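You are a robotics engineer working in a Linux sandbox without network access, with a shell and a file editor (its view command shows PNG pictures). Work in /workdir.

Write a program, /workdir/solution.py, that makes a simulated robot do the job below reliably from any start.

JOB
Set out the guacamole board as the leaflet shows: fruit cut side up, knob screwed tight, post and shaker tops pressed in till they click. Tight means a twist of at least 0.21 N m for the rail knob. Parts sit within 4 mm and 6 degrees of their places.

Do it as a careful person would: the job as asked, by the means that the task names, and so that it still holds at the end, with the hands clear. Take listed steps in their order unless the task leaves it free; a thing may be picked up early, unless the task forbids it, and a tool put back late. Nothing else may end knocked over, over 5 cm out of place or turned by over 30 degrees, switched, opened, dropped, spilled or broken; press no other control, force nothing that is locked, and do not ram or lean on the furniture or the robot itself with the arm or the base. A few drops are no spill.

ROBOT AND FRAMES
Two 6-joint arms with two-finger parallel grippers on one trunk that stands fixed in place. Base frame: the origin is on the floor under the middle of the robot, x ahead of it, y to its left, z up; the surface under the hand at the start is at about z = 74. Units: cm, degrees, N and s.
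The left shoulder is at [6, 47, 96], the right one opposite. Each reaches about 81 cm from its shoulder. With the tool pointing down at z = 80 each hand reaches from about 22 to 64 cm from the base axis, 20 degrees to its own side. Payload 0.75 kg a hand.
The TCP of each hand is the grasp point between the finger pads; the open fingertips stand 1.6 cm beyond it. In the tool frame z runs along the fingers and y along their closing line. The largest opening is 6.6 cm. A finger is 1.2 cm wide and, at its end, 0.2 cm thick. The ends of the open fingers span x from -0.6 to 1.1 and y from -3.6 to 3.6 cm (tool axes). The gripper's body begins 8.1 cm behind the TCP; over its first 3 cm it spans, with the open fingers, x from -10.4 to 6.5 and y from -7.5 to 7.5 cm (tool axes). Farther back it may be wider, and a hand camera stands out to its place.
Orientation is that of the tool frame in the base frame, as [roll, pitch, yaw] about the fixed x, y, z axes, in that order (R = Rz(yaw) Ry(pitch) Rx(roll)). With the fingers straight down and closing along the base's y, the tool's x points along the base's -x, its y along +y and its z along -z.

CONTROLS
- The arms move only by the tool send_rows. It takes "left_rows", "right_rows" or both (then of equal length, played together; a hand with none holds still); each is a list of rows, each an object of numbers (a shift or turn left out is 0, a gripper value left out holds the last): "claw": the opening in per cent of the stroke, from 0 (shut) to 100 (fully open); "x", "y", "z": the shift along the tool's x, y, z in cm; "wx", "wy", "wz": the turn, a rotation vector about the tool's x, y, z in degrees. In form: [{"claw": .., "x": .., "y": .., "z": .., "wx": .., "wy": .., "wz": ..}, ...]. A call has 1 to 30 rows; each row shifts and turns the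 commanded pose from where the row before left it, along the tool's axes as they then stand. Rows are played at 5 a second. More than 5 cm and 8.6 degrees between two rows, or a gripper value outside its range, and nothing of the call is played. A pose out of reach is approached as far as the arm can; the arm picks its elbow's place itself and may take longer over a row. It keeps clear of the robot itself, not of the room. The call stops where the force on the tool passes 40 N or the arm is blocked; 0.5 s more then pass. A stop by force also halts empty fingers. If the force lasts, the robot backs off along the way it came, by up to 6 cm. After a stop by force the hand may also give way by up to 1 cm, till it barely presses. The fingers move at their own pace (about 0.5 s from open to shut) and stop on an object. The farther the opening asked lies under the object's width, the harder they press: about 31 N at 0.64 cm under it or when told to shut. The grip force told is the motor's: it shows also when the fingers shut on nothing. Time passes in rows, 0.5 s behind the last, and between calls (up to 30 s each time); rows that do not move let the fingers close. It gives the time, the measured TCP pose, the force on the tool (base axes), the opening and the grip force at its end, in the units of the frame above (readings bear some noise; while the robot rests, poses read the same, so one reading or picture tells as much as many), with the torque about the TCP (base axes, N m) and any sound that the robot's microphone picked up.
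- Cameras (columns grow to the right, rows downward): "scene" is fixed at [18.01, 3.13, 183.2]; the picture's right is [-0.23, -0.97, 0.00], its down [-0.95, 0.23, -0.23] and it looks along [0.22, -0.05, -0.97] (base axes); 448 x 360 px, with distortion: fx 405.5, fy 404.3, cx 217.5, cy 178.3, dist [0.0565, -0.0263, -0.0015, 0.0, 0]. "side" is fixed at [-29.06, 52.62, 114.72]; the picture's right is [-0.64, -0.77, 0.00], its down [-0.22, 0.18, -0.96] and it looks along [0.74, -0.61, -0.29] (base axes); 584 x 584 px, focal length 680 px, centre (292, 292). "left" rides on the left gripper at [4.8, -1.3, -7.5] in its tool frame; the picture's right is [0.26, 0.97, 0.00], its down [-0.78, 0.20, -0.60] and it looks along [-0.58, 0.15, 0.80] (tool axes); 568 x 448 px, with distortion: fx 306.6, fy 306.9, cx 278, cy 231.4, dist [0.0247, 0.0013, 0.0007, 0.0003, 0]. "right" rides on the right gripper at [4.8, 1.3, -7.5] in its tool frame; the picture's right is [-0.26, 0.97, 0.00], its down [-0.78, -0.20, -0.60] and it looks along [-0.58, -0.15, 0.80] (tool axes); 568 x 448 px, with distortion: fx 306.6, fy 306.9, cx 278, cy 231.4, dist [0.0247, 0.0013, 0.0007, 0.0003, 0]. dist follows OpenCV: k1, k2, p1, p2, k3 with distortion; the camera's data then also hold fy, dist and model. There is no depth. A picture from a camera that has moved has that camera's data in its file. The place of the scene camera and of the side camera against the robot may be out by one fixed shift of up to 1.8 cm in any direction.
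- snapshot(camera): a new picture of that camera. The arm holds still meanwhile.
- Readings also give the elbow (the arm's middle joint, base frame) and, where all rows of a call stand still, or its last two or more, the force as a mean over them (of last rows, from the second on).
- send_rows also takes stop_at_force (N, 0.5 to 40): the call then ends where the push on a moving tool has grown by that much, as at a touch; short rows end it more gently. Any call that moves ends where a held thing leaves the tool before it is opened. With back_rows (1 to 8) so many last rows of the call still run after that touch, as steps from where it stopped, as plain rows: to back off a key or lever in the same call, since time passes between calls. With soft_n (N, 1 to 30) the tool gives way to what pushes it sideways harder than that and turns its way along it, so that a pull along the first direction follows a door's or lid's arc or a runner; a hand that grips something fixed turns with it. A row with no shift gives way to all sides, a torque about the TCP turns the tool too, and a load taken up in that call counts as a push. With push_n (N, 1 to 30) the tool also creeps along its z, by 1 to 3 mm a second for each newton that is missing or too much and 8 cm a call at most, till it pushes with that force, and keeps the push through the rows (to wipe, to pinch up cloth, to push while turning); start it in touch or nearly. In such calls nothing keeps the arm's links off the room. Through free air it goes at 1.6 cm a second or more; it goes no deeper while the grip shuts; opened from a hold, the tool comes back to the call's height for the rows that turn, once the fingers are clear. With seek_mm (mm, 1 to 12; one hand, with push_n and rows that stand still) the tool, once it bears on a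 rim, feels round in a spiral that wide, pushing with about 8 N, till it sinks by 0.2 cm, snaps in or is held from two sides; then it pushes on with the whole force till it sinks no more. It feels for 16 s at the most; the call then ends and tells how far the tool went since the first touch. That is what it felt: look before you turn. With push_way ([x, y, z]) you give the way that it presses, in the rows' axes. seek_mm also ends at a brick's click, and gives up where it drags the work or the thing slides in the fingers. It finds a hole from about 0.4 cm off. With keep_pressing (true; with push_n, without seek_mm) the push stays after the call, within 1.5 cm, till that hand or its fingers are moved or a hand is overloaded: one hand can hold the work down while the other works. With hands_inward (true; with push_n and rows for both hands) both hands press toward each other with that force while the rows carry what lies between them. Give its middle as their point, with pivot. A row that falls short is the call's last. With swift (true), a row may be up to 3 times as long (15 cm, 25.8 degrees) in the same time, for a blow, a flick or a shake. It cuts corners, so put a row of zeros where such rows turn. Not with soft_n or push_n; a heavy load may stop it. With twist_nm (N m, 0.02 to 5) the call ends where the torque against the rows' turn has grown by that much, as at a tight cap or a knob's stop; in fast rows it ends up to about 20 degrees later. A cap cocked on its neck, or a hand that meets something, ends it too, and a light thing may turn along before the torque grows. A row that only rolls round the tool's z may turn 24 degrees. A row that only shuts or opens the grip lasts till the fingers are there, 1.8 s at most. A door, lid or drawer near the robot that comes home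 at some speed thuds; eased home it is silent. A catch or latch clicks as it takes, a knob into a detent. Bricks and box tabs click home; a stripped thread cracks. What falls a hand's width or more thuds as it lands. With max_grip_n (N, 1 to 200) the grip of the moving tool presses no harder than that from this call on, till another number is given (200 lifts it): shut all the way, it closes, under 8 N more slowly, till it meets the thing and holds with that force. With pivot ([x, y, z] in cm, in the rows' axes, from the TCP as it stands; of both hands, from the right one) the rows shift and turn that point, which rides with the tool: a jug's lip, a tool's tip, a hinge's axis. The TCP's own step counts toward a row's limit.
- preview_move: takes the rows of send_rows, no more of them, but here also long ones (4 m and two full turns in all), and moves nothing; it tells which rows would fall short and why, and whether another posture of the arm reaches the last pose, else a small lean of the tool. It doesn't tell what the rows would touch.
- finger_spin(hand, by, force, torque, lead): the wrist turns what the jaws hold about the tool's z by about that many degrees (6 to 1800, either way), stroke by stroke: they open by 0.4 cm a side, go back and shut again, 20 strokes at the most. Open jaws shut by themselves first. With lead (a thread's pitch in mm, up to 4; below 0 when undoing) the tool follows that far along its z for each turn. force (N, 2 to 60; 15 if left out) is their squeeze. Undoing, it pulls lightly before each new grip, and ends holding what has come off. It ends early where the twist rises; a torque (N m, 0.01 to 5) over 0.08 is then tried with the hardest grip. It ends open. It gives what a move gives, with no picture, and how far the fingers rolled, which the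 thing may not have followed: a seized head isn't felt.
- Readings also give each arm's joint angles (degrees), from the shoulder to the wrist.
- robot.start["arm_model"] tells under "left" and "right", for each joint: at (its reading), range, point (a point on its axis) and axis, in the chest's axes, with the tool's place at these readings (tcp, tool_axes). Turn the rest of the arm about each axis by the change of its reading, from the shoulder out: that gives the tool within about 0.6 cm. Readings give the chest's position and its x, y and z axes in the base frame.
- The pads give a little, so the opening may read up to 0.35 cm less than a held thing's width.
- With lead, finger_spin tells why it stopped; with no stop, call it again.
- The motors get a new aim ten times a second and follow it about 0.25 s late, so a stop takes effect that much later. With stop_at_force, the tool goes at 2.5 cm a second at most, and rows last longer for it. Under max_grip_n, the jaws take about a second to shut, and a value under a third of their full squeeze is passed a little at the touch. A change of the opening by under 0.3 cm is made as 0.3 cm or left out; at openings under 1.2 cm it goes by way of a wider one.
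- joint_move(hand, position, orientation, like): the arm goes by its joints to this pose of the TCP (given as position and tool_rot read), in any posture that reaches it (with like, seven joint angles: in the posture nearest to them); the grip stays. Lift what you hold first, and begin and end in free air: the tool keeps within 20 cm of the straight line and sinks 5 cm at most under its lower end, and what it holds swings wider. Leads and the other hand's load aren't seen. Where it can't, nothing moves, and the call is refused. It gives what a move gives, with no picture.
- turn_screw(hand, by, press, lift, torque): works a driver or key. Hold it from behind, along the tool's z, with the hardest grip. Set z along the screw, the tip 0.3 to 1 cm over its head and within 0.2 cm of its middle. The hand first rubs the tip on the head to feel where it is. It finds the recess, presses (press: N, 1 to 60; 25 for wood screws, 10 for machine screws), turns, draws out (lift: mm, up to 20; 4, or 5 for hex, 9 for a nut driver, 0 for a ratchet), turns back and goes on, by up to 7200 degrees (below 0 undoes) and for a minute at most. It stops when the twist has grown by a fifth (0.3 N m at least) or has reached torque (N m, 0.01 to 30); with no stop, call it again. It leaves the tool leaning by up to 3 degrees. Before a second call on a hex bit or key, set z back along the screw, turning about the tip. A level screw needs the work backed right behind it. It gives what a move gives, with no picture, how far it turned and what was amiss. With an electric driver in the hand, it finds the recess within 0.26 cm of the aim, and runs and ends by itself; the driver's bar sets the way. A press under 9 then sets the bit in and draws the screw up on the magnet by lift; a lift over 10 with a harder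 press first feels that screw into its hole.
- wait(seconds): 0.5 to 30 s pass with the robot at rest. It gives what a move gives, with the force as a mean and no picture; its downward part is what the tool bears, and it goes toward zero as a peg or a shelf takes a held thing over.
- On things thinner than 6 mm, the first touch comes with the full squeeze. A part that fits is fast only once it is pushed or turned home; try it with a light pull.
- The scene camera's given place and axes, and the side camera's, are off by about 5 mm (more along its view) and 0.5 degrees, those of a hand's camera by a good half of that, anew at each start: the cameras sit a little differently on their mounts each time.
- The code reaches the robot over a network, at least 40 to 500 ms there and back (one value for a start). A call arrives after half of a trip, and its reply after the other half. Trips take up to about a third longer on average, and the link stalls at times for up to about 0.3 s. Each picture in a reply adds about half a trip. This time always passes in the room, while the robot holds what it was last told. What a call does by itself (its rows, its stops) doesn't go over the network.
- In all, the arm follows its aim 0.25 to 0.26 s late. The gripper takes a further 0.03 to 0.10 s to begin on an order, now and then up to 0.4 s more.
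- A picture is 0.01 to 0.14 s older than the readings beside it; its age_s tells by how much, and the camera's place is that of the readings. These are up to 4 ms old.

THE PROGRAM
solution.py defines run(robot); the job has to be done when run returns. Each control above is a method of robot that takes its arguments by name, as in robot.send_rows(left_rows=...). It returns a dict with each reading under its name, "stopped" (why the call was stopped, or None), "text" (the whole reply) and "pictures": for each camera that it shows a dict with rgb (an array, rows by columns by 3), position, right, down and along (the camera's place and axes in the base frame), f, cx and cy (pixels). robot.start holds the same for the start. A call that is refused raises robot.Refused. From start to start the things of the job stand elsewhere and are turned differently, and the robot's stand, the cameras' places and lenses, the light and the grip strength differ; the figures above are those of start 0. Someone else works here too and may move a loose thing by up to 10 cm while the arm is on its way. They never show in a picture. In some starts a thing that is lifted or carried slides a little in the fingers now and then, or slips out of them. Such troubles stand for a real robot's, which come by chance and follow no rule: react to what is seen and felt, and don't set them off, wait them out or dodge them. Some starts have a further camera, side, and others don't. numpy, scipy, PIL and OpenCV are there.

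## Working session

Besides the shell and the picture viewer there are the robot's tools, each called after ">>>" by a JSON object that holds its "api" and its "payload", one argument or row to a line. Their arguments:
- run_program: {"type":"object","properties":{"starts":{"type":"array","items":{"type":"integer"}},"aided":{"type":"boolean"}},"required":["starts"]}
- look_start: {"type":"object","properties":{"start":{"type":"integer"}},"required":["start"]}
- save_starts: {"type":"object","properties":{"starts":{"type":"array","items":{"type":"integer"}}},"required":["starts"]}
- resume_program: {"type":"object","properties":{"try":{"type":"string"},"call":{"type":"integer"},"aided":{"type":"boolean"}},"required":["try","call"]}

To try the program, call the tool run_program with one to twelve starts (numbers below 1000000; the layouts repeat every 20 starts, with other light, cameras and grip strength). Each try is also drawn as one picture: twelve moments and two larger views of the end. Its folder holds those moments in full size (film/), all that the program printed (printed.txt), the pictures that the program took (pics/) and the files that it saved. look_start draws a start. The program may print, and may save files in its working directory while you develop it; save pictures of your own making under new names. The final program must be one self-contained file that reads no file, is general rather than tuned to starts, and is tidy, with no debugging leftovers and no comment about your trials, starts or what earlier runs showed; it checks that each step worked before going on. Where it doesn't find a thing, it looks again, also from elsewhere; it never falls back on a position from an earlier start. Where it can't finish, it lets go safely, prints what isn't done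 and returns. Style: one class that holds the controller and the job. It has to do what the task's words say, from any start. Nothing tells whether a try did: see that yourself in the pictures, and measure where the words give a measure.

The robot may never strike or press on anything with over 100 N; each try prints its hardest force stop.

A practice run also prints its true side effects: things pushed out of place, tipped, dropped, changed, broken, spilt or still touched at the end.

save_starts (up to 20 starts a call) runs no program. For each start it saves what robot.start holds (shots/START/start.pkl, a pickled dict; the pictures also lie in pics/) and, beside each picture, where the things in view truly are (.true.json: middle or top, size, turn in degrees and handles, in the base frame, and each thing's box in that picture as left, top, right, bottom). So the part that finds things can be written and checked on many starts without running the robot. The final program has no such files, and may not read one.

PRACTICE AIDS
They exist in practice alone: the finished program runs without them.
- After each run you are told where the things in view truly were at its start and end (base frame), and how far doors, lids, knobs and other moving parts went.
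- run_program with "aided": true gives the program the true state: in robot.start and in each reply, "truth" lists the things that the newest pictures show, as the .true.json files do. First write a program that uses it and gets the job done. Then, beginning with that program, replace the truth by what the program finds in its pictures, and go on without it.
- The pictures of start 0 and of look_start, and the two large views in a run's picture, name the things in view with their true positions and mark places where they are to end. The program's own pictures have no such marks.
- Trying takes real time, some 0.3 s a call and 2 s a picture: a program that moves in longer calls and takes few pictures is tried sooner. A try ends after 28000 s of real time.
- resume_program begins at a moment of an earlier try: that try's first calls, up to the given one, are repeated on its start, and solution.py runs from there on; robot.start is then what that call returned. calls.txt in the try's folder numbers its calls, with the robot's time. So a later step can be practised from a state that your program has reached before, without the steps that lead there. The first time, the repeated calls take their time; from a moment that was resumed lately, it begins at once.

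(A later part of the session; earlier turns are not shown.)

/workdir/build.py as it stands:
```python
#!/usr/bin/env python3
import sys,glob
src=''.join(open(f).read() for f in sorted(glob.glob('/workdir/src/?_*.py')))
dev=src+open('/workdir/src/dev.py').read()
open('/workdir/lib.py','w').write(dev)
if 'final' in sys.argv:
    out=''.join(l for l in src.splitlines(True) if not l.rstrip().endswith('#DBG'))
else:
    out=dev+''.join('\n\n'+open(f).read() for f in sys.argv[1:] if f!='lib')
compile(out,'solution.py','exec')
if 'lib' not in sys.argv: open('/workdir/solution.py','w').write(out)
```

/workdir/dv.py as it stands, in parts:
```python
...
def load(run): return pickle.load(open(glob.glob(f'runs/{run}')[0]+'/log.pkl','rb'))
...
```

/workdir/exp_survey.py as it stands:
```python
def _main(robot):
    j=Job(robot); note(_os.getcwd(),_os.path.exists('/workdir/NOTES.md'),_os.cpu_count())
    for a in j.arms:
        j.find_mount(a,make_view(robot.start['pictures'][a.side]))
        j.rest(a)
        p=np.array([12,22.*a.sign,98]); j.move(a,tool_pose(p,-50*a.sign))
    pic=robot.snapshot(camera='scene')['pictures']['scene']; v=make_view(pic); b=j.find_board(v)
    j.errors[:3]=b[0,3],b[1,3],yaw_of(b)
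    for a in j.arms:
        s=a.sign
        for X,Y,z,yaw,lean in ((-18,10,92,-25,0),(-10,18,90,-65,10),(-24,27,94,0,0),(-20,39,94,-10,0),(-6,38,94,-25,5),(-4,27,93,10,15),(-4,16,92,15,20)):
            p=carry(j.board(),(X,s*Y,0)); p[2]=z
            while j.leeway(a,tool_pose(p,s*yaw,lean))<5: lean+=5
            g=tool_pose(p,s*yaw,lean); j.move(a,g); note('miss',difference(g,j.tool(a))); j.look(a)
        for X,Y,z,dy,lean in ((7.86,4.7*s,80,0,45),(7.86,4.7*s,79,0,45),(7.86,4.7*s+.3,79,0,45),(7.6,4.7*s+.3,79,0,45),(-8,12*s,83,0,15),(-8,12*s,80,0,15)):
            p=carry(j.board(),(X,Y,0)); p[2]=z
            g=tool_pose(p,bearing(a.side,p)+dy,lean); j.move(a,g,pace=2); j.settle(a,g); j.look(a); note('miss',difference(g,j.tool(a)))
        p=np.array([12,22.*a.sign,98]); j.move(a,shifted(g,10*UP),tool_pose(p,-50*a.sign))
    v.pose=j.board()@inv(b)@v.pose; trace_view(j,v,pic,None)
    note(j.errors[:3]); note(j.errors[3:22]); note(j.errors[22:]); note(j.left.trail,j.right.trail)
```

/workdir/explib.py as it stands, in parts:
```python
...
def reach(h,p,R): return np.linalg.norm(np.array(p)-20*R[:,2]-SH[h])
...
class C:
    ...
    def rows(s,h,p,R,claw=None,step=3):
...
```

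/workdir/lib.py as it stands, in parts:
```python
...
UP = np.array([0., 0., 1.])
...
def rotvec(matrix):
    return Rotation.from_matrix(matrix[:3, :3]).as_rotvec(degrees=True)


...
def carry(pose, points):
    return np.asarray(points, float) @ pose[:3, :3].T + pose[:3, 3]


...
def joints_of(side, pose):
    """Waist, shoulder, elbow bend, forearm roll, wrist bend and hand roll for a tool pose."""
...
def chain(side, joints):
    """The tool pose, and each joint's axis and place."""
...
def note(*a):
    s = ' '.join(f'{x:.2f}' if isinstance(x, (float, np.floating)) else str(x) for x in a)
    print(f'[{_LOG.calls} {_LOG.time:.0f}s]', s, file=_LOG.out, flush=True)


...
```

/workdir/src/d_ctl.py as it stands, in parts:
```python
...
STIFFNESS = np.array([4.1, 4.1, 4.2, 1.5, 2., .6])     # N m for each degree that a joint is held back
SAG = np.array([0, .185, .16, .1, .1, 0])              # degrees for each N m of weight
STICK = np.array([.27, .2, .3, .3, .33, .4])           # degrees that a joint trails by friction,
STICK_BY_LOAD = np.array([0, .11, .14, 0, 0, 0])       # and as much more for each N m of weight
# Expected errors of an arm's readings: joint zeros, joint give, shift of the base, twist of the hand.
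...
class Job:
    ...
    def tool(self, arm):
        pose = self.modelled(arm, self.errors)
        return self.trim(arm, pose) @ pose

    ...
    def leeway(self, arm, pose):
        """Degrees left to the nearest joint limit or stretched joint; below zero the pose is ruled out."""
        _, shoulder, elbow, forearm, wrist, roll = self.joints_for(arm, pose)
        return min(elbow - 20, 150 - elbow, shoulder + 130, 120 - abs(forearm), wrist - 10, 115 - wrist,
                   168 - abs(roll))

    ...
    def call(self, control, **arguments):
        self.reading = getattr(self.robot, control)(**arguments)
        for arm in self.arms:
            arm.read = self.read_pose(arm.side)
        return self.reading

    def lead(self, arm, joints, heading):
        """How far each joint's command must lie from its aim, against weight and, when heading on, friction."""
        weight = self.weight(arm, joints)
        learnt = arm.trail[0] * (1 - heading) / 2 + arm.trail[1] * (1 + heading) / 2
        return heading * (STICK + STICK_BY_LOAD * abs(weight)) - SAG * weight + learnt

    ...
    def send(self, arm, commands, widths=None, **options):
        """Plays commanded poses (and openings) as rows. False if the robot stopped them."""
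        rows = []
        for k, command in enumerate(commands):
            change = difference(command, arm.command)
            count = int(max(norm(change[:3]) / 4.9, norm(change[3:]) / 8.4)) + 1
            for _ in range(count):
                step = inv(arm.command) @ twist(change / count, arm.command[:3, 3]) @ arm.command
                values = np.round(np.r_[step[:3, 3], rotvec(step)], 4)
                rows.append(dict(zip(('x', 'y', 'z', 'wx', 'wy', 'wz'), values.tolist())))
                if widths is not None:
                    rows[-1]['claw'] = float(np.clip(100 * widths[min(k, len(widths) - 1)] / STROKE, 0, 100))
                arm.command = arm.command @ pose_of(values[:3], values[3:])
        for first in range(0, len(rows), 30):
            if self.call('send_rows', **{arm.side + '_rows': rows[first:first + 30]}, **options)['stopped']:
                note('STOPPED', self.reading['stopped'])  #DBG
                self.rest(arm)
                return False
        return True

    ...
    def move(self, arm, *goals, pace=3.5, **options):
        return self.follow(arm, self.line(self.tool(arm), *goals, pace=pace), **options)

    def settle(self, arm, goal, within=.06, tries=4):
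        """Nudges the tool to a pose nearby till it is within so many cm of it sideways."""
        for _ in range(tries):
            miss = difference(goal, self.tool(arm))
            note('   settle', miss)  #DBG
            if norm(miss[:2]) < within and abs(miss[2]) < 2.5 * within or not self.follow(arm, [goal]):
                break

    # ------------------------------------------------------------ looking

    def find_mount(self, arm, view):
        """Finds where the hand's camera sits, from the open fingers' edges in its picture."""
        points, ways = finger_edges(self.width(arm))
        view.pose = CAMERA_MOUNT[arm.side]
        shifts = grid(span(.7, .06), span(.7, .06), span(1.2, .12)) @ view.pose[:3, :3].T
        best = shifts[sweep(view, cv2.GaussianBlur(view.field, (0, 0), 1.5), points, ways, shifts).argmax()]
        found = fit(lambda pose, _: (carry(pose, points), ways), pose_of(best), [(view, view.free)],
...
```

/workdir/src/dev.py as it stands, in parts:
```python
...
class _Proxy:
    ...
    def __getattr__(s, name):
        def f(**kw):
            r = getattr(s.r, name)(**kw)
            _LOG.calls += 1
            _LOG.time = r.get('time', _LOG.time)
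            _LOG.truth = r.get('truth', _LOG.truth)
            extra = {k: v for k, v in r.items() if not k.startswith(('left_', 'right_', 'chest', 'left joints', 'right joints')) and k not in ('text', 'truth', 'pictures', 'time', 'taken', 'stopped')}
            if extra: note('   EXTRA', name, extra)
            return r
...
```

View /workdir/tmp/a.png

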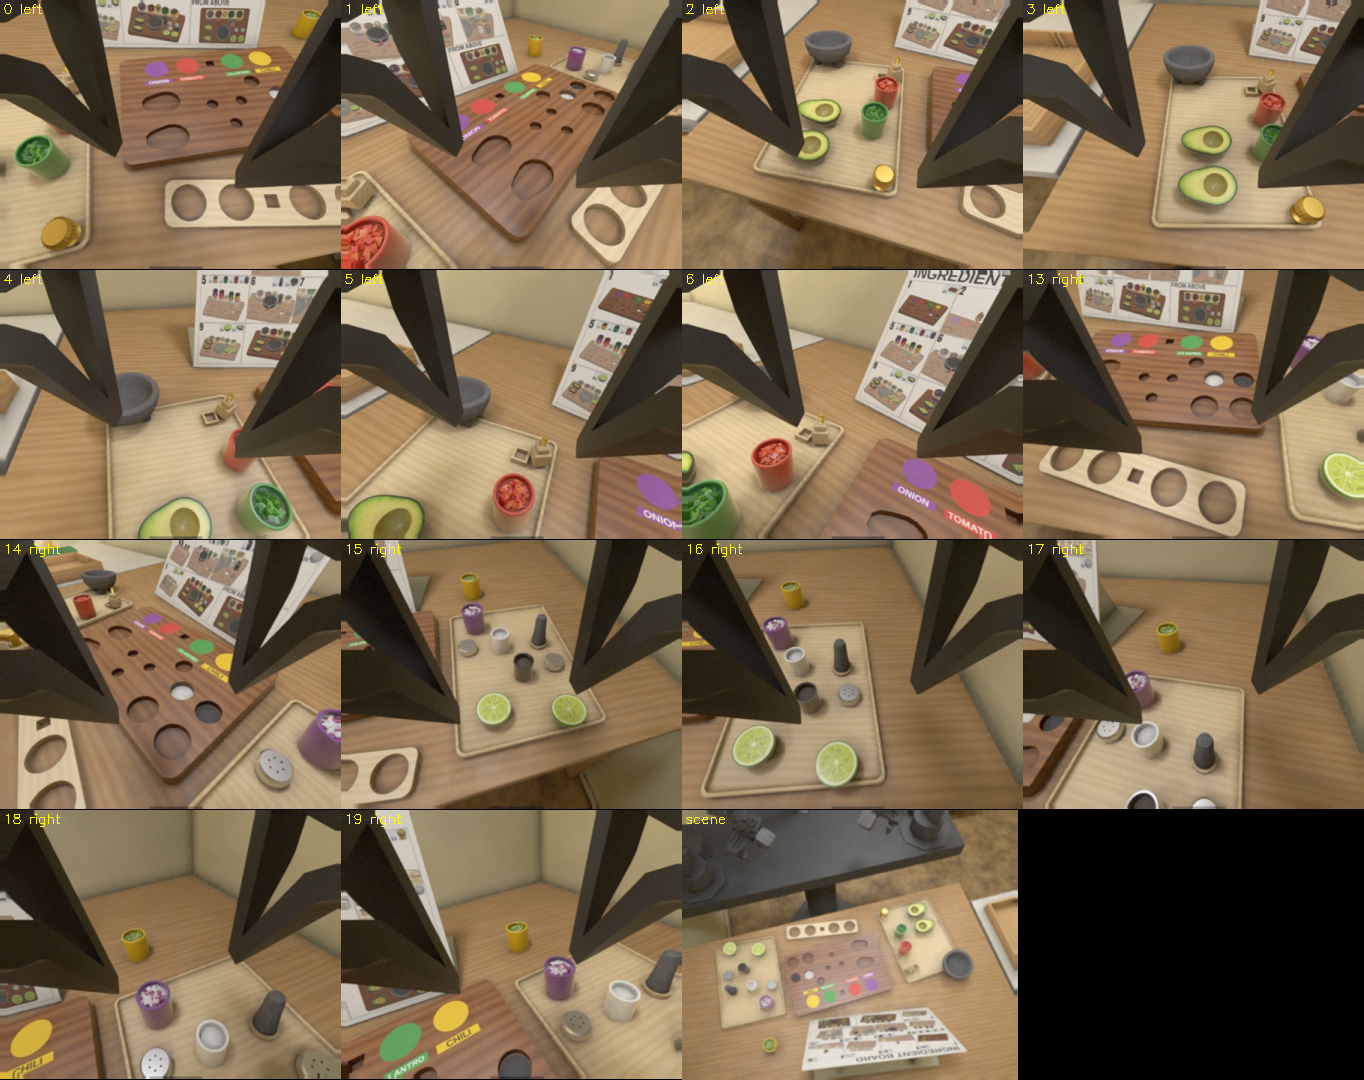

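```bash
cd /workdir && python - <<'E'
import re
s=open('src/d_ctl.py').read()
s=s.replace("SAG = np.array([0, .185, .16, .1, .1, 0])  ","SAG = np.array([0, .165, .15, .1, .1, 0])  ")
s=s.replace("STICK = np.array([.27, .2, .3, .3, .33, .4])   ","STICK = np.array([.27, .15, .2, .12, .15, .3]) ")
s=s.replace("[0, .11, .14, 0, 0, 0]","[0, .09, .08, 0, 0, 0]")
s=s.replace("rotvec(step)], 4)","rotvec(step)], 2)")
a=s.index("    def settle("); b=s.index("    # ------------------------------------------------------------ looking")
s=s[:a]+'''    def settle(self, arm, goal, point=(0, 0, 0), within=.08, tries=5):
        """Nudges a point of the tool to where the goal has it. The wrist sticks too much, so it is left alone."""
        for _ in range(tries):
            place = carry(self.tool(arm), point)
            miss = (carry(goal, point) - place) * (1, 1, .3)
            note('   settle', miss / (1, 1, .3))  #DBG
            if norm(miss) < within:
                return
            joints, command = joints_of(arm.side, arm.read), joints_of(arm.side, arm.command)
            _, axes, places = chain(arm.side, joints)
            slopes = np.radians(np.cross(axes[:3], place - places[:3])) * (1, 1, .3)
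            step = np.r_[np.linalg.solve(slopes @ slopes.T + .01 * np.eye(3), slopes @ miss), 0, 0, 0]
            heading = np.sign(step) * (abs(step) > (.03, .15, .04, 1, 1, 1))
            arm.heading = np.where(heading, heading, arm.heading)
            slack = heading * (joints + self.lead(arm, joints, heading * (.7, .75, .5, 0, 0, 0)) - command)
            self.send(arm, [chain(arm.side, command + heading * (np.maximum(slack, 0) + .8 * abs(step)))[0]])

'''+s[b:]
open('src/d_ctl.py','w').write(s)
E
./build.py exp_survey.py
```

```text
(no output)
```

>>> {"api": "run_program", "payload": {
  "starts": [4,5,6,7,8,9,10,11],
  "aided": true
}}

```text
start 4: the program ran to its end; ended at 102 s after 97 calls; force stops 0; side effects: none; picture: runs/011_start4/film.png
truly, at the start (base frame, cm): guacamole board middle [48.6, -7.7, 75.2], turned -86.0 degrees; cup rail middle [29.7, -1.1, 74.6], turned -87.0 degrees; onion cup middle [64.4, -32.5, 76.6], turned -155.0 degrees; tomato cup middle [46.9, 21.4, 77.1], turned -87.0 degrees; cilantro cup middle [41.1, 18.8, 77.1], turned -93.0 degrees; chili cup middle [53.9, -42.8, 77.1], turned -115.0 degrees; stone mortar middle [59.5, 35.8, 77.1], turned 8.0 degrees; stone pestle middle [46.3, -46.2, 78.0], turned -88.0 degrees; halved avocado middle [39.6, 31.0, 75.9], turned 93.0 degrees; halved lime middle [32.6, -35.2, 75.8], turned -88.0 degrees; halved avocado middle [32.2, 30.6, 75.9], turned 93.0 degrees; halved lime middle [32.8, -44.0, 75.8], turned -88.0 degrees; salt pot middle [46.1, -33.4, 76.6], turned -88.0 degrees; pepper pot middle [46.3, -39.8, 76.6], turned -88.0 degrees; rail post middle [56.0, 19.9, 77.4], turned -49.0 degrees; rail knob middle [32.1, 20.6, 76.3], turned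 -87.0 degrees
truly, at the end (base frame, cm): guacamole board middle [48.6, -7.7, 75.2], turned -86.0 degrees; cup rail middle [29.7, -1.1, 74.6], turned -87.0 degrees; onion cup middle [64.4, -32.5, 76.6], turned -155.0 degrees; tomato cup middle [46.9, 21.4, 77.1], turned -87.0 degrees; cilantro cup middle [41.1, 18.8, 77.1], turned -93.0 degrees; chili cup middle [53.9, -42.8, 77.1], turned -115.0 degrees; stone mortar middle [59.5, 35.8, 77.1], turned 8.0 degrees; stone pestle middle [46.3, -46.2, 78.0], turned -88.0 degrees; halved avocado middle [39.6, 31.0, 75.9], turned 93.0 degrees; halved lime middle [32.6, -35.2, 75.8], turned -88.0 degrees; halved avocado middle [32.2, 30.6, 75.9], turned 93.0 degrees; halved lime middle [32.8, -44.0, 75.8], turned -88.0 degrees; salt pot middle [46.1, -33.4, 76.6], turned -88.0 degrees; pepper pot middle [46.3, -39.8, 76.6], turned -88.0 degrees; rail post middle [56.0, 19.9, 77.4], turned -49.0 degrees; rail knob middle [32.1, 20.6, 76.3], turned -87.0 degrees

start 5: the program ran to its end; ended at 111 s after 88 calls; force stops 0; side effects: none; picture: runs/011_start5/film.png
truly, at the start (base frame, cm): guacamole board middle [49.1, -9.0, 75.2], turned -95.0 degrees; cup rail middle [29.7, -12.2, 74.6], turned -92.0 degrees; onion cup middle [55.4, -32.5, 77.1], turned 44.0 degrees; tomato cup middle [46.4, 19.4, 77.1], turned -93.0 degrees; cilantro cup middle [38.8, 19.9, 77.1], turned -93.0 degrees; chili cup middle [68.3, -44.8, 76.6], turned -9.0 degrees; stone mortar middle [53.9, 30.8, 77.4], turned -111.0 degrees; stone pestle middle [47.2, -47.2, 78.0], turned -90.0 degrees; halved avocado middle [40.2, 29.7, 75.9], turned 87.0 degrees; halved lime middle [32.4, -34.3, 75.8], turned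 149.0 degrees; halved avocado middle [32.8, 30.2, 75.9], turned 87.0 degrees; halved lime middle [35.3, -46.6, 75.8], turned 164.0 degrees; salt pot middle [47.4, -34.4, 76.6], turned -90.0 degrees; pepper pot middle [47.4, -40.8, 76.6], turned -90.0 degrees; rail post middle [55.9, 19.1, 77.4], turned 94.0 degrees; rail knob middle [31.3, 18.7, 76.3], turned -27.0 degrees
truly, at the end (base frame, cm): guacamole board middle [49.1, -9.0, 75.2], turned -95.0 degrees; cup rail middle [29.7, -12.2, 74.6], turned -92.0 degrees; onion cup middle [55.4, -32.5, 77.1], turned 44.0 degrees; tomato cup middle [46.4, 19.4, 77.1], turned -93.0 degrees; cilantro cup middle [38.8, 19.9, 77.1], turned -93.0 degrees; chili cup middle [68.3, -44.8, 76.6], turned -9.0 degrees; stone mortar middle [53.9, 30.8, 77.4], turned -111.0 degrees; stone pestle middle [47.2, -47.2, 78.0], turned -90.0 degrees; halved avocado middle [40.2, 29.7, 75.9], turned 87.0 degrees; halved lime middle [32.4, -34.3, 75.8], turned 149.0 degrees; halved avocado middle [32.8, 30.2, 75.9], turned 87.0 degrees; halved lime middle [35.3, -46.6, 75.8], turned 164.0 degrees; salt pot middle [47.4, -34.4, 76.6], turned -90.0 degrees; pepper pot middle [47.4, -40.8, 76.6], turned -90.0 degrees; rail post middle [55.9, 19.1, 77.4], turned 94.0 degrees; rail knob middle [31.3, 18.7, 76.3], turned -27.0 degrees

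start 6: the program ran to its end; ended at 136 s after 96 calls; force stops 0; side effects: none; picture: runs/011_start6/film.png
truly, at the start (base frame, cm): guacamole board middle [54.2, -3.7, 75.2], turned -88.0 degrees; cup rail middle [35.8, -0.7, 74.6], turned -89.0 degrees; onion cup middle [59.7, -30.2, 77.1], turned -90.0 degrees; tomato cup middle [52.3, 20.9, 77.1], turned -12.0 degrees; cilantro cup middle [44.2, 22.2, 77.1], turned -87.0 degrees; chili cup middle [73.6, -37.0, 76.6], turned 15.0 degrees; stone mortar middle [56.7, 39.8, 77.3], turned -63.0 degrees; stone pestle middle [55.4, -41.7, 78.0], turned 40.0 degrees; halved avocado middle [44.5, 32.2, 75.9], turned 93.0 degrees; halved lime middle [38.8, -30.8, 75.8], turned -90.0 degrees; halved avocado middle [34.8, 31.1, 75.9], turned -88.0 degrees; halved lime middle [38.5, -43.8, 75.8], turned -54.0 degrees; salt pot middle [52.4, -29.4, 76.6], turned -90.0 degrees; pepper pot middle [54.0, -34.6, 76.6], turned 69.0 degrees; rail post middle [66.4, 25.2, 76.9], turned 9.0 degrees; rail knob middle [37.0, 21.9, 76.3], turned -87.0 degrees
truly, at the end (base frame, cm): guacamole board middle [54.2, -3.7, 75.2], turned -88.0 degrees; cup rail middle [35.8, -0.7, 74.6], turned -89.0 degrees; onion cup middle [59.7, -30.2, 77.1], turned -90.0 degrees; tomato cup middle [52.3, 20.9, 77.1], turned -12.0 degrees; cilantro cup middle [44.2, 22.2, 77.1], turned -87.0 degrees; chili cup middle [73.6, -37.0, 76.6], turned 15.0 degrees; stone mortar middle [56.7, 39.8, 77.3], turned -63.0 degrees; stone pestle middle [55.4, -41.7, 78.0], turned 40.0 degrees; halved avocado middle [44.5, 32.2, 75.9], turned 93.0 degrees; halved lime middle [38.8, -30.8, 75.8], turned -90.0 degrees; halved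 avocado middle [34.8, 31.1, 75.9], turned -88.0 degrees; halved lime middle [38.5, -43.8, 75.8], turned -54.0 degrees; salt pot middle [52.4, -29.4, 76.6], turned -90.0 degrees; pepper pot middle [54.0, -34.6, 76.6], turned 69.0 degrees; rail post middle [66.4, 25.2, 76.9], turned 9.0 degrees; rail knob middle [37.0, 21.9, 76.3], turned -87.0 degrees

start 7: the program ran to its end; ended at 86 s after 85 calls; force stops 0; side effects: none; picture: runs/011_start7/film.png
truly, at the start (base frame, cm): guacamole board middle [52.9, -2.2, 75.2], turned -90.0 degrees; cup rail middle [34.4, -5.1, 74.6], turned -89.0 degrees; onion cup middle [67.4, -31.5, 76.6], turned -171.0 degrees; tomato cup middle [51.1, 25.2, 77.1], turned -87.0 degrees; cilantro cup middle [44.0, 24.2, 77.1], turned -30.0 degrees; chili cup middle [57.8, -32.8, 77.1], turned 173.0 degrees; stone mortar middle [57.6, 38.3, 77.4], turned -80.0 degrees; stone pestle middle [52.2, -42.2, 78.0], turned -90.0 degrees; halved avocado middle [43.9, 34.8, 75.9], turned 93.0 degrees; halved lime middle [38.8, -30.8, 75.8], turned -90.0 degrees; halved avocado middle [36.5, 34.5, 75.9], turned 93.0 degrees; halved lime middle [38.2, -42.2, 75.8], turned 108.0 degrees; salt pot middle [51.3, -27.1, 76.6], turned 47.0 degrees; pepper pot middle [58.5, -41.2, 76.6], turned -7.0 degrees; rail post middle [67.7, 21.2, 76.9], turned 129.0 degrees; rail knob middle [35.4, 21.6, 76.3], turned -119.0 degrees
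truly, at the end (base frame, cm): guacamole board middle [52.9, -2.2, 75.2], turned -90.0 degrees; cup rail middle [34.4, -5.1, 74.6], turned -89.0 degrees; onion cup middle [67.4, -31.5, 76.6], turned -171.0 degrees; tomato cup middle [51.1, 25.2, 77.1], turned -87.0 degrees; cilantro cup middle [44.0, 24.2, 77.1], turned -30.0 degrees; chili cup middle [57.8, -32.8, 77.1], turned 173.0 degrees; stone mortar middle [57.6, 38.3, 77.4], turned -80.0 degrees; stone pestle middle [52.2, -42.2, 78.0], turned -90.0 degrees; halved avocado middle [43.9, 34.8, 75.9], turned 93.0 degrees; halved lime middle [38.8, -30.8, 75.8], turned -90.0 degrees; halved avocado middle [36.5, 34.5, 75.9], turned 93.0 degrees; halved lime middle [38.2, -42.2, 75.8], turned 108.0 degrees; salt pot middle [51.3, -27.1, 76.6], turned 47.0 degrees; pepper pot middle [58.5, -41.2, 76.6], turned -7.0 degrees; rail post middle [67.7, 21.2, 76.9], turned 129.0 degrees; rail knob middle [35.4, 21.6, 76.3], turned -119.0 degrees

start 8: the program ran to its end; ended at 94 s after 86 calls; force stops 0; side effects: none; picture: runs/011_start8/film.png
truly, at the start (base frame, cm): guacamole board middle [48.8, -8.8, 75.2], turned -88.0 degrees; cup rail middle [30.6, -8.1, 74.6], turned -89.0 degrees; onion cup middle [53.2, -34.4, 77.1], turned -88.0 degrees; tomato cup middle [47.6, 19.0, 77.1], turned -106.0 degrees; cilantro cup middle [39.3, 16.8, 77.1], turned -91.0 degrees; chili cup middle [53.5, -42.2, 77.1], turned -88.0 degrees; stone mortar middle [53.3, 29.0, 77.4], turned 11.0 degrees; stone pestle middle [46.2, -46.7, 78.0], turned -88.0 degrees; halved avocado middle [40.4, 26.7, 75.9], turned 89.0 degrees; halved lime middle [32.4, -35.9, 75.8], turned -88.0 degrees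; halved avocado middle [33.0, 26.9, 75.9], turned 89.0 degrees; halved lime middle [32.7, -44.7, 75.8], turned -88.0 degrees; salt pot middle [47.4, -32.9, 76.6], turned 32.0 degrees; pepper pot middle [46.2, -40.3, 76.6], turned -88.0 degrees; rail post middle [62.7, 17.3, 76.9], turned 129.0 degrees; rail knob middle [32.5, 15.6, 76.3], turned -169.0 degrees
truly, at the end (base frame, cm): guacamole board middle [48.8, -8.8, 75.2], turned -88.0 degrees; cup rail middle [30.6, -8.1, 74.6], turned -89.0 degrees; onion cup middle [53.2, -34.4, 77.1], turned -88.0 degrees; tomato cup middle [47.6, 19.0, 77.1], turned -106.0 degrees; cilantro cup middle [39.3, 16.8, 77.1], turned -91.0 degrees; chili cup middle [53.5, -42.2, 77.1], turned -88.0 degrees; stone mortar middle [53.3, 29.0, 77.4], turned 11.0 degrees; stone pestle middle [46.2, -46.7, 78.0], turned -88.0 degrees; halved avocado middle [40.4, 26.7, 75.9], turned 89.0 degrees; halved lime middle [32.4, -35.9, 75.8], turned -88.0 degrees; halved avocado middle [33.0, 26.9, 75.9], turned 89.0 degrees; halved lime middle [32.7, -44.7, 75.8], turned -88.0 degrees; salt pot middle [47.4, -32.9, 76.6], turned 32.0 degrees; pepper pot middle [46.2, -40.3, 76.6], turned -88.0 degrees; rail post middle [62.7, 17.3, 76.9], turned 129.0 degrees; rail knob middle [32.5, 15.6, 76.3], turned -169.0 degrees

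start 9: the program ran to its end; ended at 90 s after 73 calls; force stops 0; side effects: none; picture: runs/011_start9/film.png
truly, at the start (base frame, cm): guacamole board middle [48.1, -7.2, 75.2], turned -89.0 degrees; cup rail middle [29.7, -8.2, 74.6], turned -92.0 degrees; onion cup middle [63.7, -34.2, 76.6], turned 45.0 degrees; tomato cup middle [48.8, 22.1, 77.1], turned 11.0 degrees; cilantro cup middle [40.2, 17.8, 77.1], turned -90.0 degrees; chili cup middle [53.3, -38.9, 77.1], turned -76.0 degrees; stone mortar middle [54.4, 36.6, 77.1], turned 114.0 degrees; stone pestle middle [38.1, -43.7, 78.0], turned 151.0 degrees; halved avocado middle [41.0, 27.8, 75.9], turned 90.0 degrees; halved lime middle [32.2, -35.6, 75.8], turned -92.0 degrees; halved avocado middle [33.6, 27.8, 75.9], turned 90.0 degrees; halved lime middle [31.9, -44.4, 75.8], turned -92.0 degrees; salt pot middle [45.8, -34.7, 76.6], turned -92.0 degrees; pepper pot middle [45.6, -41.1, 76.6], turned -92.0 degrees; rail post middle [62.8, 21.6, 76.9], turned -5.0 degrees; rail knob middle [32.9, 15.9, 76.3], turned -126.0 degrees
truly, at the end (base frame, cm): guacamole board middle [48.1, -7.2, 75.2], turned -89.0 degrees; cup rail middle [29.7, -8.2, 74.6], turned -92.0 degrees; onion cup middle [63.7, -34.2, 76.6], turned 45.0 degrees; tomato cup middle [48.8, 22.1, 77.1], turned 11.0 degrees; cilantro cup middle [40.2, 17.8, 77.1], turned -90.0 degrees; chili cup middle [53.3, -38.9, 77.1], turned -76.0 degrees; stone mortar middle [54.4, 36.6, 77.1], turned 114.0 degrees; stone pestle middle [38.1, -43.7, 78.0], turned 151.0 degrees; halved avocado middle [41.0, 27.8, 75.9], turned 90.0 degrees; halved lime middle [32.2, -35.6, 75.8], turned -92.0 degrees; halved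 avocado middle [33.6, 27.8, 75.9], turned 90.0 degrees; halved lime middle [31.9, -44.4, 75.8], turned -92.0 degrees; salt pot middle [45.8, -34.7, 76.6], turned -92.0 degrees; pepper pot middle [45.6, -41.1, 76.6], turned -92.0 degrees; rail post middle [62.8, 21.6, 76.9], turned -5.0 degrees; rail knob middle [32.9, 15.9, 76.3], turned -126.0 degrees

start 10: the program ran to its end; ended at 128 s after 103 calls; force stops 0; side effects: none; picture: runs/011_start10/film.png
truly, at the start (base frame, cm): guacamole board middle [48.1, -11.9, 75.2], turned -85.0 degrees; cup rail middle [29.2, -14.8, 74.6], turned -88.0 degrees; onion cup middle [61.9, -40.4, 76.6], turned 53.0 degrees; tomato cup middle [47.6, 15.5, 77.1], turned -94.0 degrees; cilantro cup middle [40.0, 16.1, 77.1], turned -94.0 degrees; chili cup middle [70.7, -45.6, 76.6], turned -142.0 degrees; stone mortar middle [52.5, 24.8, 77.4], turned -94.0 degrees; stone pestle middle [47.2, -52.2, 78.0], turned -90.0 degrees; halved avocado middle [41.6, 26.0, 75.9], turned 86.0 degrees; halved lime middle [33.4, -43.2, 75.8], turned -179.0 degrees; halved avocado middle [32.9, 26.1, 75.9], turned -9.0 degrees; halved lime middle [33.8, -49.6, 75.8], turned -90.0 degrees; salt pot middle [48.2, -40.1, 76.6], turned -36.0 degrees; pepper pot middle [52.2, -46.6, 76.6], turned 66.0 degrees; rail post middle [56.3, 12.9, 77.4], turned 8.0 degrees; rail knob middle [34.5, 14.9, 76.3], turned 179.0 degrees
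truly, at the end (base frame, cm): guacamole board middle [48.1, -11.9, 75.2], turned -85.0 degrees; cup rail middle [29.2, -14.8, 74.6], turned -88.0 degrees; onion cup middle [61.9, -40.4, 76.6], turned 53.0 degrees; tomato cup middle [47.6, 15.5, 77.1], turned -94.0 degrees; cilantro cup middle [40.0, 16.1, 77.1], turned -94.0 degrees; chili cup middle [70.7, -45.6, 76.6], turned -142.0 degrees; stone mortar middle [52.5, 24.8, 77.4], turned -94.0 degrees; stone pestle middle [47.2, -52.2, 78.0], turned -90.0 degrees; halved avocado middle [41.6, 26.0, 75.9], turned 86.0 degrees; halved lime middle [33.4, -43.2, 75.8], turned -179.0 degrees; halved avocado middle [32.9, 26.1, 75.9], turned -9.0 degrees; halved lime middle [33.8, -49.6, 75.8], turned -90.0 degrees; salt pot middle [48.2, -40.1, 76.6], turned -36.0 degrees; pepper pot middle [52.2, -46.6, 76.6], turned 66.0 degrees; rail post middle [56.3, 12.9, 77.4], turned 8.0 degrees; rail knob middle [34.5, 14.9, 76.3], turned 179.0 degrees

start 11: the program ran to its end; ended at 154 s after 107 calls; force stops 1, the hardest at 47 N; side effects: none; picture: runs/011_start11/film.png
truly, at the start (base frame, cm): guacamole board middle [49.8, -9.6, 75.2], turned -92.0 degrees; cup rail middle [31.5, -13.4, 74.6], turned -85.0 degrees; onion cup middle [55.1, -38.3, 77.1], turned -170.0 degrees; tomato cup middle [45.9, 16.7, 77.1], turned -94.0 degrees; cilantro cup middle [36.4, 17.5, 77.1], turned 179.0 degrees; chili cup middle [65.4, -35.3, 76.6], turned -119.0 degrees; stone mortar middle [51.7, 35.2, 77.1], turned -27.0 degrees; stone pestle middle [47.2, -47.2, 78.0], turned -90.0 degrees; halved avocado middle [39.8, 27.1, 75.9], turned 86.0 degrees; halved lime middle [54.1, -45.6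, 75.8], turned 91.0 degrees; halved avocado middle [32.4, 27.6, 75.9], turned 86.0 degrees; halved lime middle [31.7, -40.7, 75.8], turned -86.0 degrees; salt pot middle [41.7, -35.4, 76.6], turned -61.0 degrees; pepper pot middle [48.6, -38.0, 76.6], turned 100.0 degrees; rail post middle [62.2, 19.3, 76.9], turned -37.0 degrees; rail knob middle [31.1, 17.8, 76.3], turned -94.0 degrees
truly, at the end (base frame, cm): guacamole board middle [49.6, -9.7, 75.2], turned -92.0 degrees; cup rail middle [31.5, -13.4, 74.6], turned -85.0 degrees; onion cup middle [55.1, -38.3, 77.1], turned -170.0 degrees; tomato cup middle [45.9, 16.7, 77.1], turned -94.0 degrees; cilantro cup middle [36.4, 17.5, 77.1], turned 179.0 degrees; chili cup middle [65.4, -35.3, 76.6], turned -119.0 degrees; stone mortar middle [51.7, 35.2, 77.1], turned -27.0 degrees; stone pestle middle [47.2, -47.2, 78.0], turned -90.0 degrees; halved avocado middle [39.8, 27.1, 75.9], turned 86.0 degrees; halved lime middle [54.1, -45.6, 75.8], turned 91.0 degrees; halved avocado middle [32.4, 27.6, 75.9], turned 86.0 degrees; halved lime middle [31.7, -40.7, 75.8], turned -86.0 degrees; salt pot middle [41.7, -35.4, 76.6], turned -61.0 degrees; pepper pot middle [48.6, -38.0, 76.6], turned 100.0 degrees; rail post middle [62.2, 19.3, 76.9], turned -37.0 degrees; rail knob middle [31.1, 17.8, 76.3], turned -94.0 degrees
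```

```bash
cd /workdir; cat > tmp/t.py <<'E'
import glob,re,numpy as np
np.set_printoptions(precision=2,suppress=True)
S=[]
for f in glob.glob('runs/011*/out.txt'):
    cur=[]
    for l in open(f):
        if 'settle' in l: cur.append([float(x) for x in re.findall(r'settle \[(.*)\]',l)[0].split()])
        elif cur: S.append(np.array(cur)); cur=[]
print(np.bincount([len(s) for s in S]))
for k in range(5):
    A=np.array([s[min(k,len(s)-1)] for s in S]); h=np.hypot(A[:,0],A[:,1]); print(k,np.percentile(h,[50,80,95]),np.percentile(abs(A[:,2]),[50,80,95]))
E
./py tmp/t.py; grep -h -e "\] board" -e STOP -e mount runs/011*/out.txt | cut -c1-80
```

```text
[ 0 25 18  9 16 35]
0 [0.14 0.29 1.04] [0.12 0.38 1.15]
1 [0.11 0.24 0.54] [0.12 0.27 0.87]
2 [0.09 0.19 0.39] [0.12 0.23 0.73]
3 [0.07 0.18 0.32] [0.12 0.2  0.41]
4 [0.07 0.13 0.25] [0.09 0.17 0.39]
[0 0s] mount left 0.93 [ 0.21 -0.26  0.12]
[2 4s] mount right 0.98 [-0.3  -0.15  0.05]
[5 8s] board 0.85 1.00 [ 48.72 -11.35  76.42] 4.84
[0 0s] mount left 0.92 [ 0.22  0.1  -0.29]
[2 4s] mount right 0.94 [-0.22 -0.02 -0.19]
[5 8s] board 0.82 1.00 [ 48.23 -11.01  76.81] -1.46
[94 136s] STOPPED stopped in row 2 (right hand): the force on the tool passed it
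[0 0s] mount left 0.96 [-0.14  0.05  0.25]
[2 3s] mount right 0.96 [ 0.68  0.13 -0.5 ]
[5 7s] board 0.84 1.00 [49.51 -7.94 77.35] 4.07
[0 0s] mount left 0.95 [ 0.16 -0.13 -0.74]
[2 4s] mount right 0.95 [ 0.15 -0.11  0.34]
[5 7s] board 0.87 1.00 [48.87 -9.25 75.88] -4.62
[0 0s] mount left 0.95 [ 0.61  0.15 -0.47]
[2 4s] mount right 0.97 [-0.1  -0.51 -0.01]
[5 8s] board 0.83 1.00 [54.48 -3.59 75.6 ] 1.33
[0 0s] mount left 0.95 [-0.33 -0.13 -0.27]
[2 3s] mount right 0.97 [-0.26 -0.28  0.14]
[5 6s] board 0.84 1.00 [54.36 -3.01 77.76] -0.55
[0 0s] mount left 0.97 [ 0.15 -0.14 -0.08]
[2 3s] mount right 0.96 [ 0.19 -0.28  0.06]
[5 7s] board 0.88 1.00 [49.58 -8.43 76.71] 1.75
[0 0s] mount left 0.95 [ 0.02  0.14 -0.24]
[2 4s] mount right 0.95 [ 0.29 -0.15  0.22]
[5 7s] board 0.88 1.00 [47.97 -9.71 76.8 ] 1.01
```

```bash
cd /workdir && grep -B22 -A3 STOP runs/011_start11/out.txt | cut -c1-150; cat > tmp/t.py <<'E'
from dv import *
for r in ('011_start11','011_start10','011_start6'):
  L=load(r)
  for m in L['moves']:
    if abs(m['miss']).max()>1.2: print(r,m['call'],m['side'],m['aim'],m['miss'])
E
./py tmp/t.py
```

```text
[74 111s]    settle [-0.09 -0.25 -0.1 ]
[75 112s]    settle [-0.06 -0.24 -0.07]
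[77 114s]   view right False q 0.23 seen 0.24 sup 41.56 False
[77 114s] miss [-0.2  -0.11 -0.17 -2.95  1.06 -0.76]
[78 116s]    settle [-0.34 -0.73 -0.85]
[79 117s]    settle [ 0.11 -0.24 -0.14]
[80 118s]    settle [ 0.04 -0.19 -0.17]
[81 120s]    settle [-0.03 -0.13 -0.18]
[82 121s]    settle [-0.04 -0.12 -0.19]
[84 122s]   view right False q 0.23 seen 0.24 sup 41.97 False
[84 122s] miss [-0.08 -0.14 -0.19 -2.85  1.31 -0.62]
[85 124s]    settle [-0.14 -1.07 -1.07]
[86 125s]    settle [ 0.08 -0.6  -0.4 ]
[87 126s]    settle [ 0.08 -0.22 -0.14]
[88 127s]    settle [ 0.07 -0.2  -0.13]
[89 129s]    settle [ 0.06 -0.19 -0.12]
[91 130s]   view right False q 0.21 seen 0.25 sup 39.92 False
[91 130s] miss [-0.03 -0.15 -0.13 -2.77  1.1  -1.12]
[92 132s]    EXTRA send_rows {'right hand out of reach, approached as far as the arm can': "row 3 (row 3: the arm can't take that pose from this postu
[92 132s]    settle [-14.04  -6.5    2.58]
[93 134s]    settle [-8.55 -2.83  3.93]
[94 136s]    EXTRA send_rows {'stops so far': '1, the hardest at 47 N', 'stopped in row 2 (right hand)': 'the force on the tool passed its limit at 47
[94 136s] STOPPED stopped in row 2 (right hand): the force on the tool passed its limit at 47 N (the readings are from after the stop); the commanded 
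[95 137s]    EXTRA joint_move {'stops so far': '1, the hardest at 47 N'}
[95 137s]    settle [-7.95 -2.56  3.55]
[96 138s]    EXTRA send_rows {'stops so far': '1, the hardest at 47 N'}
011_start11 66 right [ 32.66 -37.39  80.59  -8.26  -0.38   8.08] [  -0.1    -0.04    0.14 -155.85   -0.51  156.1 ]
011_start11 71 right [ 32.66 -36.07  80.42 -28.28  -1.49  28.1 ] [  -0.11    0.08   -0.   -172.17   -2.58  172.22]
011_start11 78 right [ 32.9  -35.84  79.93 -18.37  -1.25  18.19] [   0.18    0.16   -0.32 -169.64   -2.45  169.73]
011_start11 85 right [ 33.04 -36.13  80.56 -32.75  -1.55  32.57] [  -0.11    0.4    -0.4  -183.4    -3.19  183.6 ]
011_start11 92 right [ 36.52 -59.23 101.21  -0.2   30.75  -0.01] [   3.65  -18.76   14.62 -145.61   30.    146.13]
011_start10 67 right [ 31.06 -38.24  82.26   5.44   2.91  -6.51] [ -0.36   0.04  -0.08  11.85  -0.22 -11.23]
011_start10 70 right [  31.1   -36.95   82.2  -150.47    2.45  149.41] [   0.12    1.      0.26 -142.43    0.14  142.39]
011_start10 75 right [  31.37  -36.73   81.74 -107.91    2.36  106.84] [  0.12   0.12   0.24 -89.61  -1.35  89.51]
011_start10 82 right [  31.44  -37.07   82.45 -160.41    2.77  159.35] [  -0.23    1.11    0.76 -145.17    0.31  145.01]
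011_start10 89 right [ 31.93 -60.51 103.32   0.43  34.23  -1.55] [ 0.15  1.08  1.73 -0.54 -5.5   0.99]
011_start10 96 right [ 31.91 -56.37 104.11   0.36  29.3   -1.52] [-0.12  1.33  0.52 -0.35 -5.02  0.81]
011_start10 103 right [ 75.69 -95.85 112.3    0.63  75.64  24.55] [ 2.03  0.49  3.9  -1.81 -5.85  2.9 ]
011_start6 83 right [ 32.73 -23.98  53.78   9.43  15.57  -4.91] [-0.01 -0.09  0.06 -1.6  -0.25  1.81]
```

```bash
cd /workdir && python - <<'E'
s=open('src/d_ctl.py').read()
s=s.replace("""            if self.call('send_rows', **{arm.side + '_rows': rows[first:first + 30]}, **options)['stopped']:
""","""            reply = self.call('send_rows', **{arm.side + '_rows': rows[first:first + 30]}, **options)
            if reply['stopped'] or 'out of reach' in reply['text']:
""")
open('src/d_ctl.py','w').write(s)
s=open('exp_survey.py').read()
a=s.index("        for X,Y,z,dy,lean"); b=s.index("        p=np.array([12,22.*a.sign,98]); j.move(a,shifted")
s=s[:a]+s[b:].replace('10*UP','4*UP')
open('exp_survey.py','w').write(s)
s=open('src/dev.py').read()
s=s.replace("'taken', 'stopped')","'taken', 'stopped', 'stops so far')")
open('src/dev.py','w').write(s)
E
./build.py exp_survey.py
```

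```text
(no output)
```

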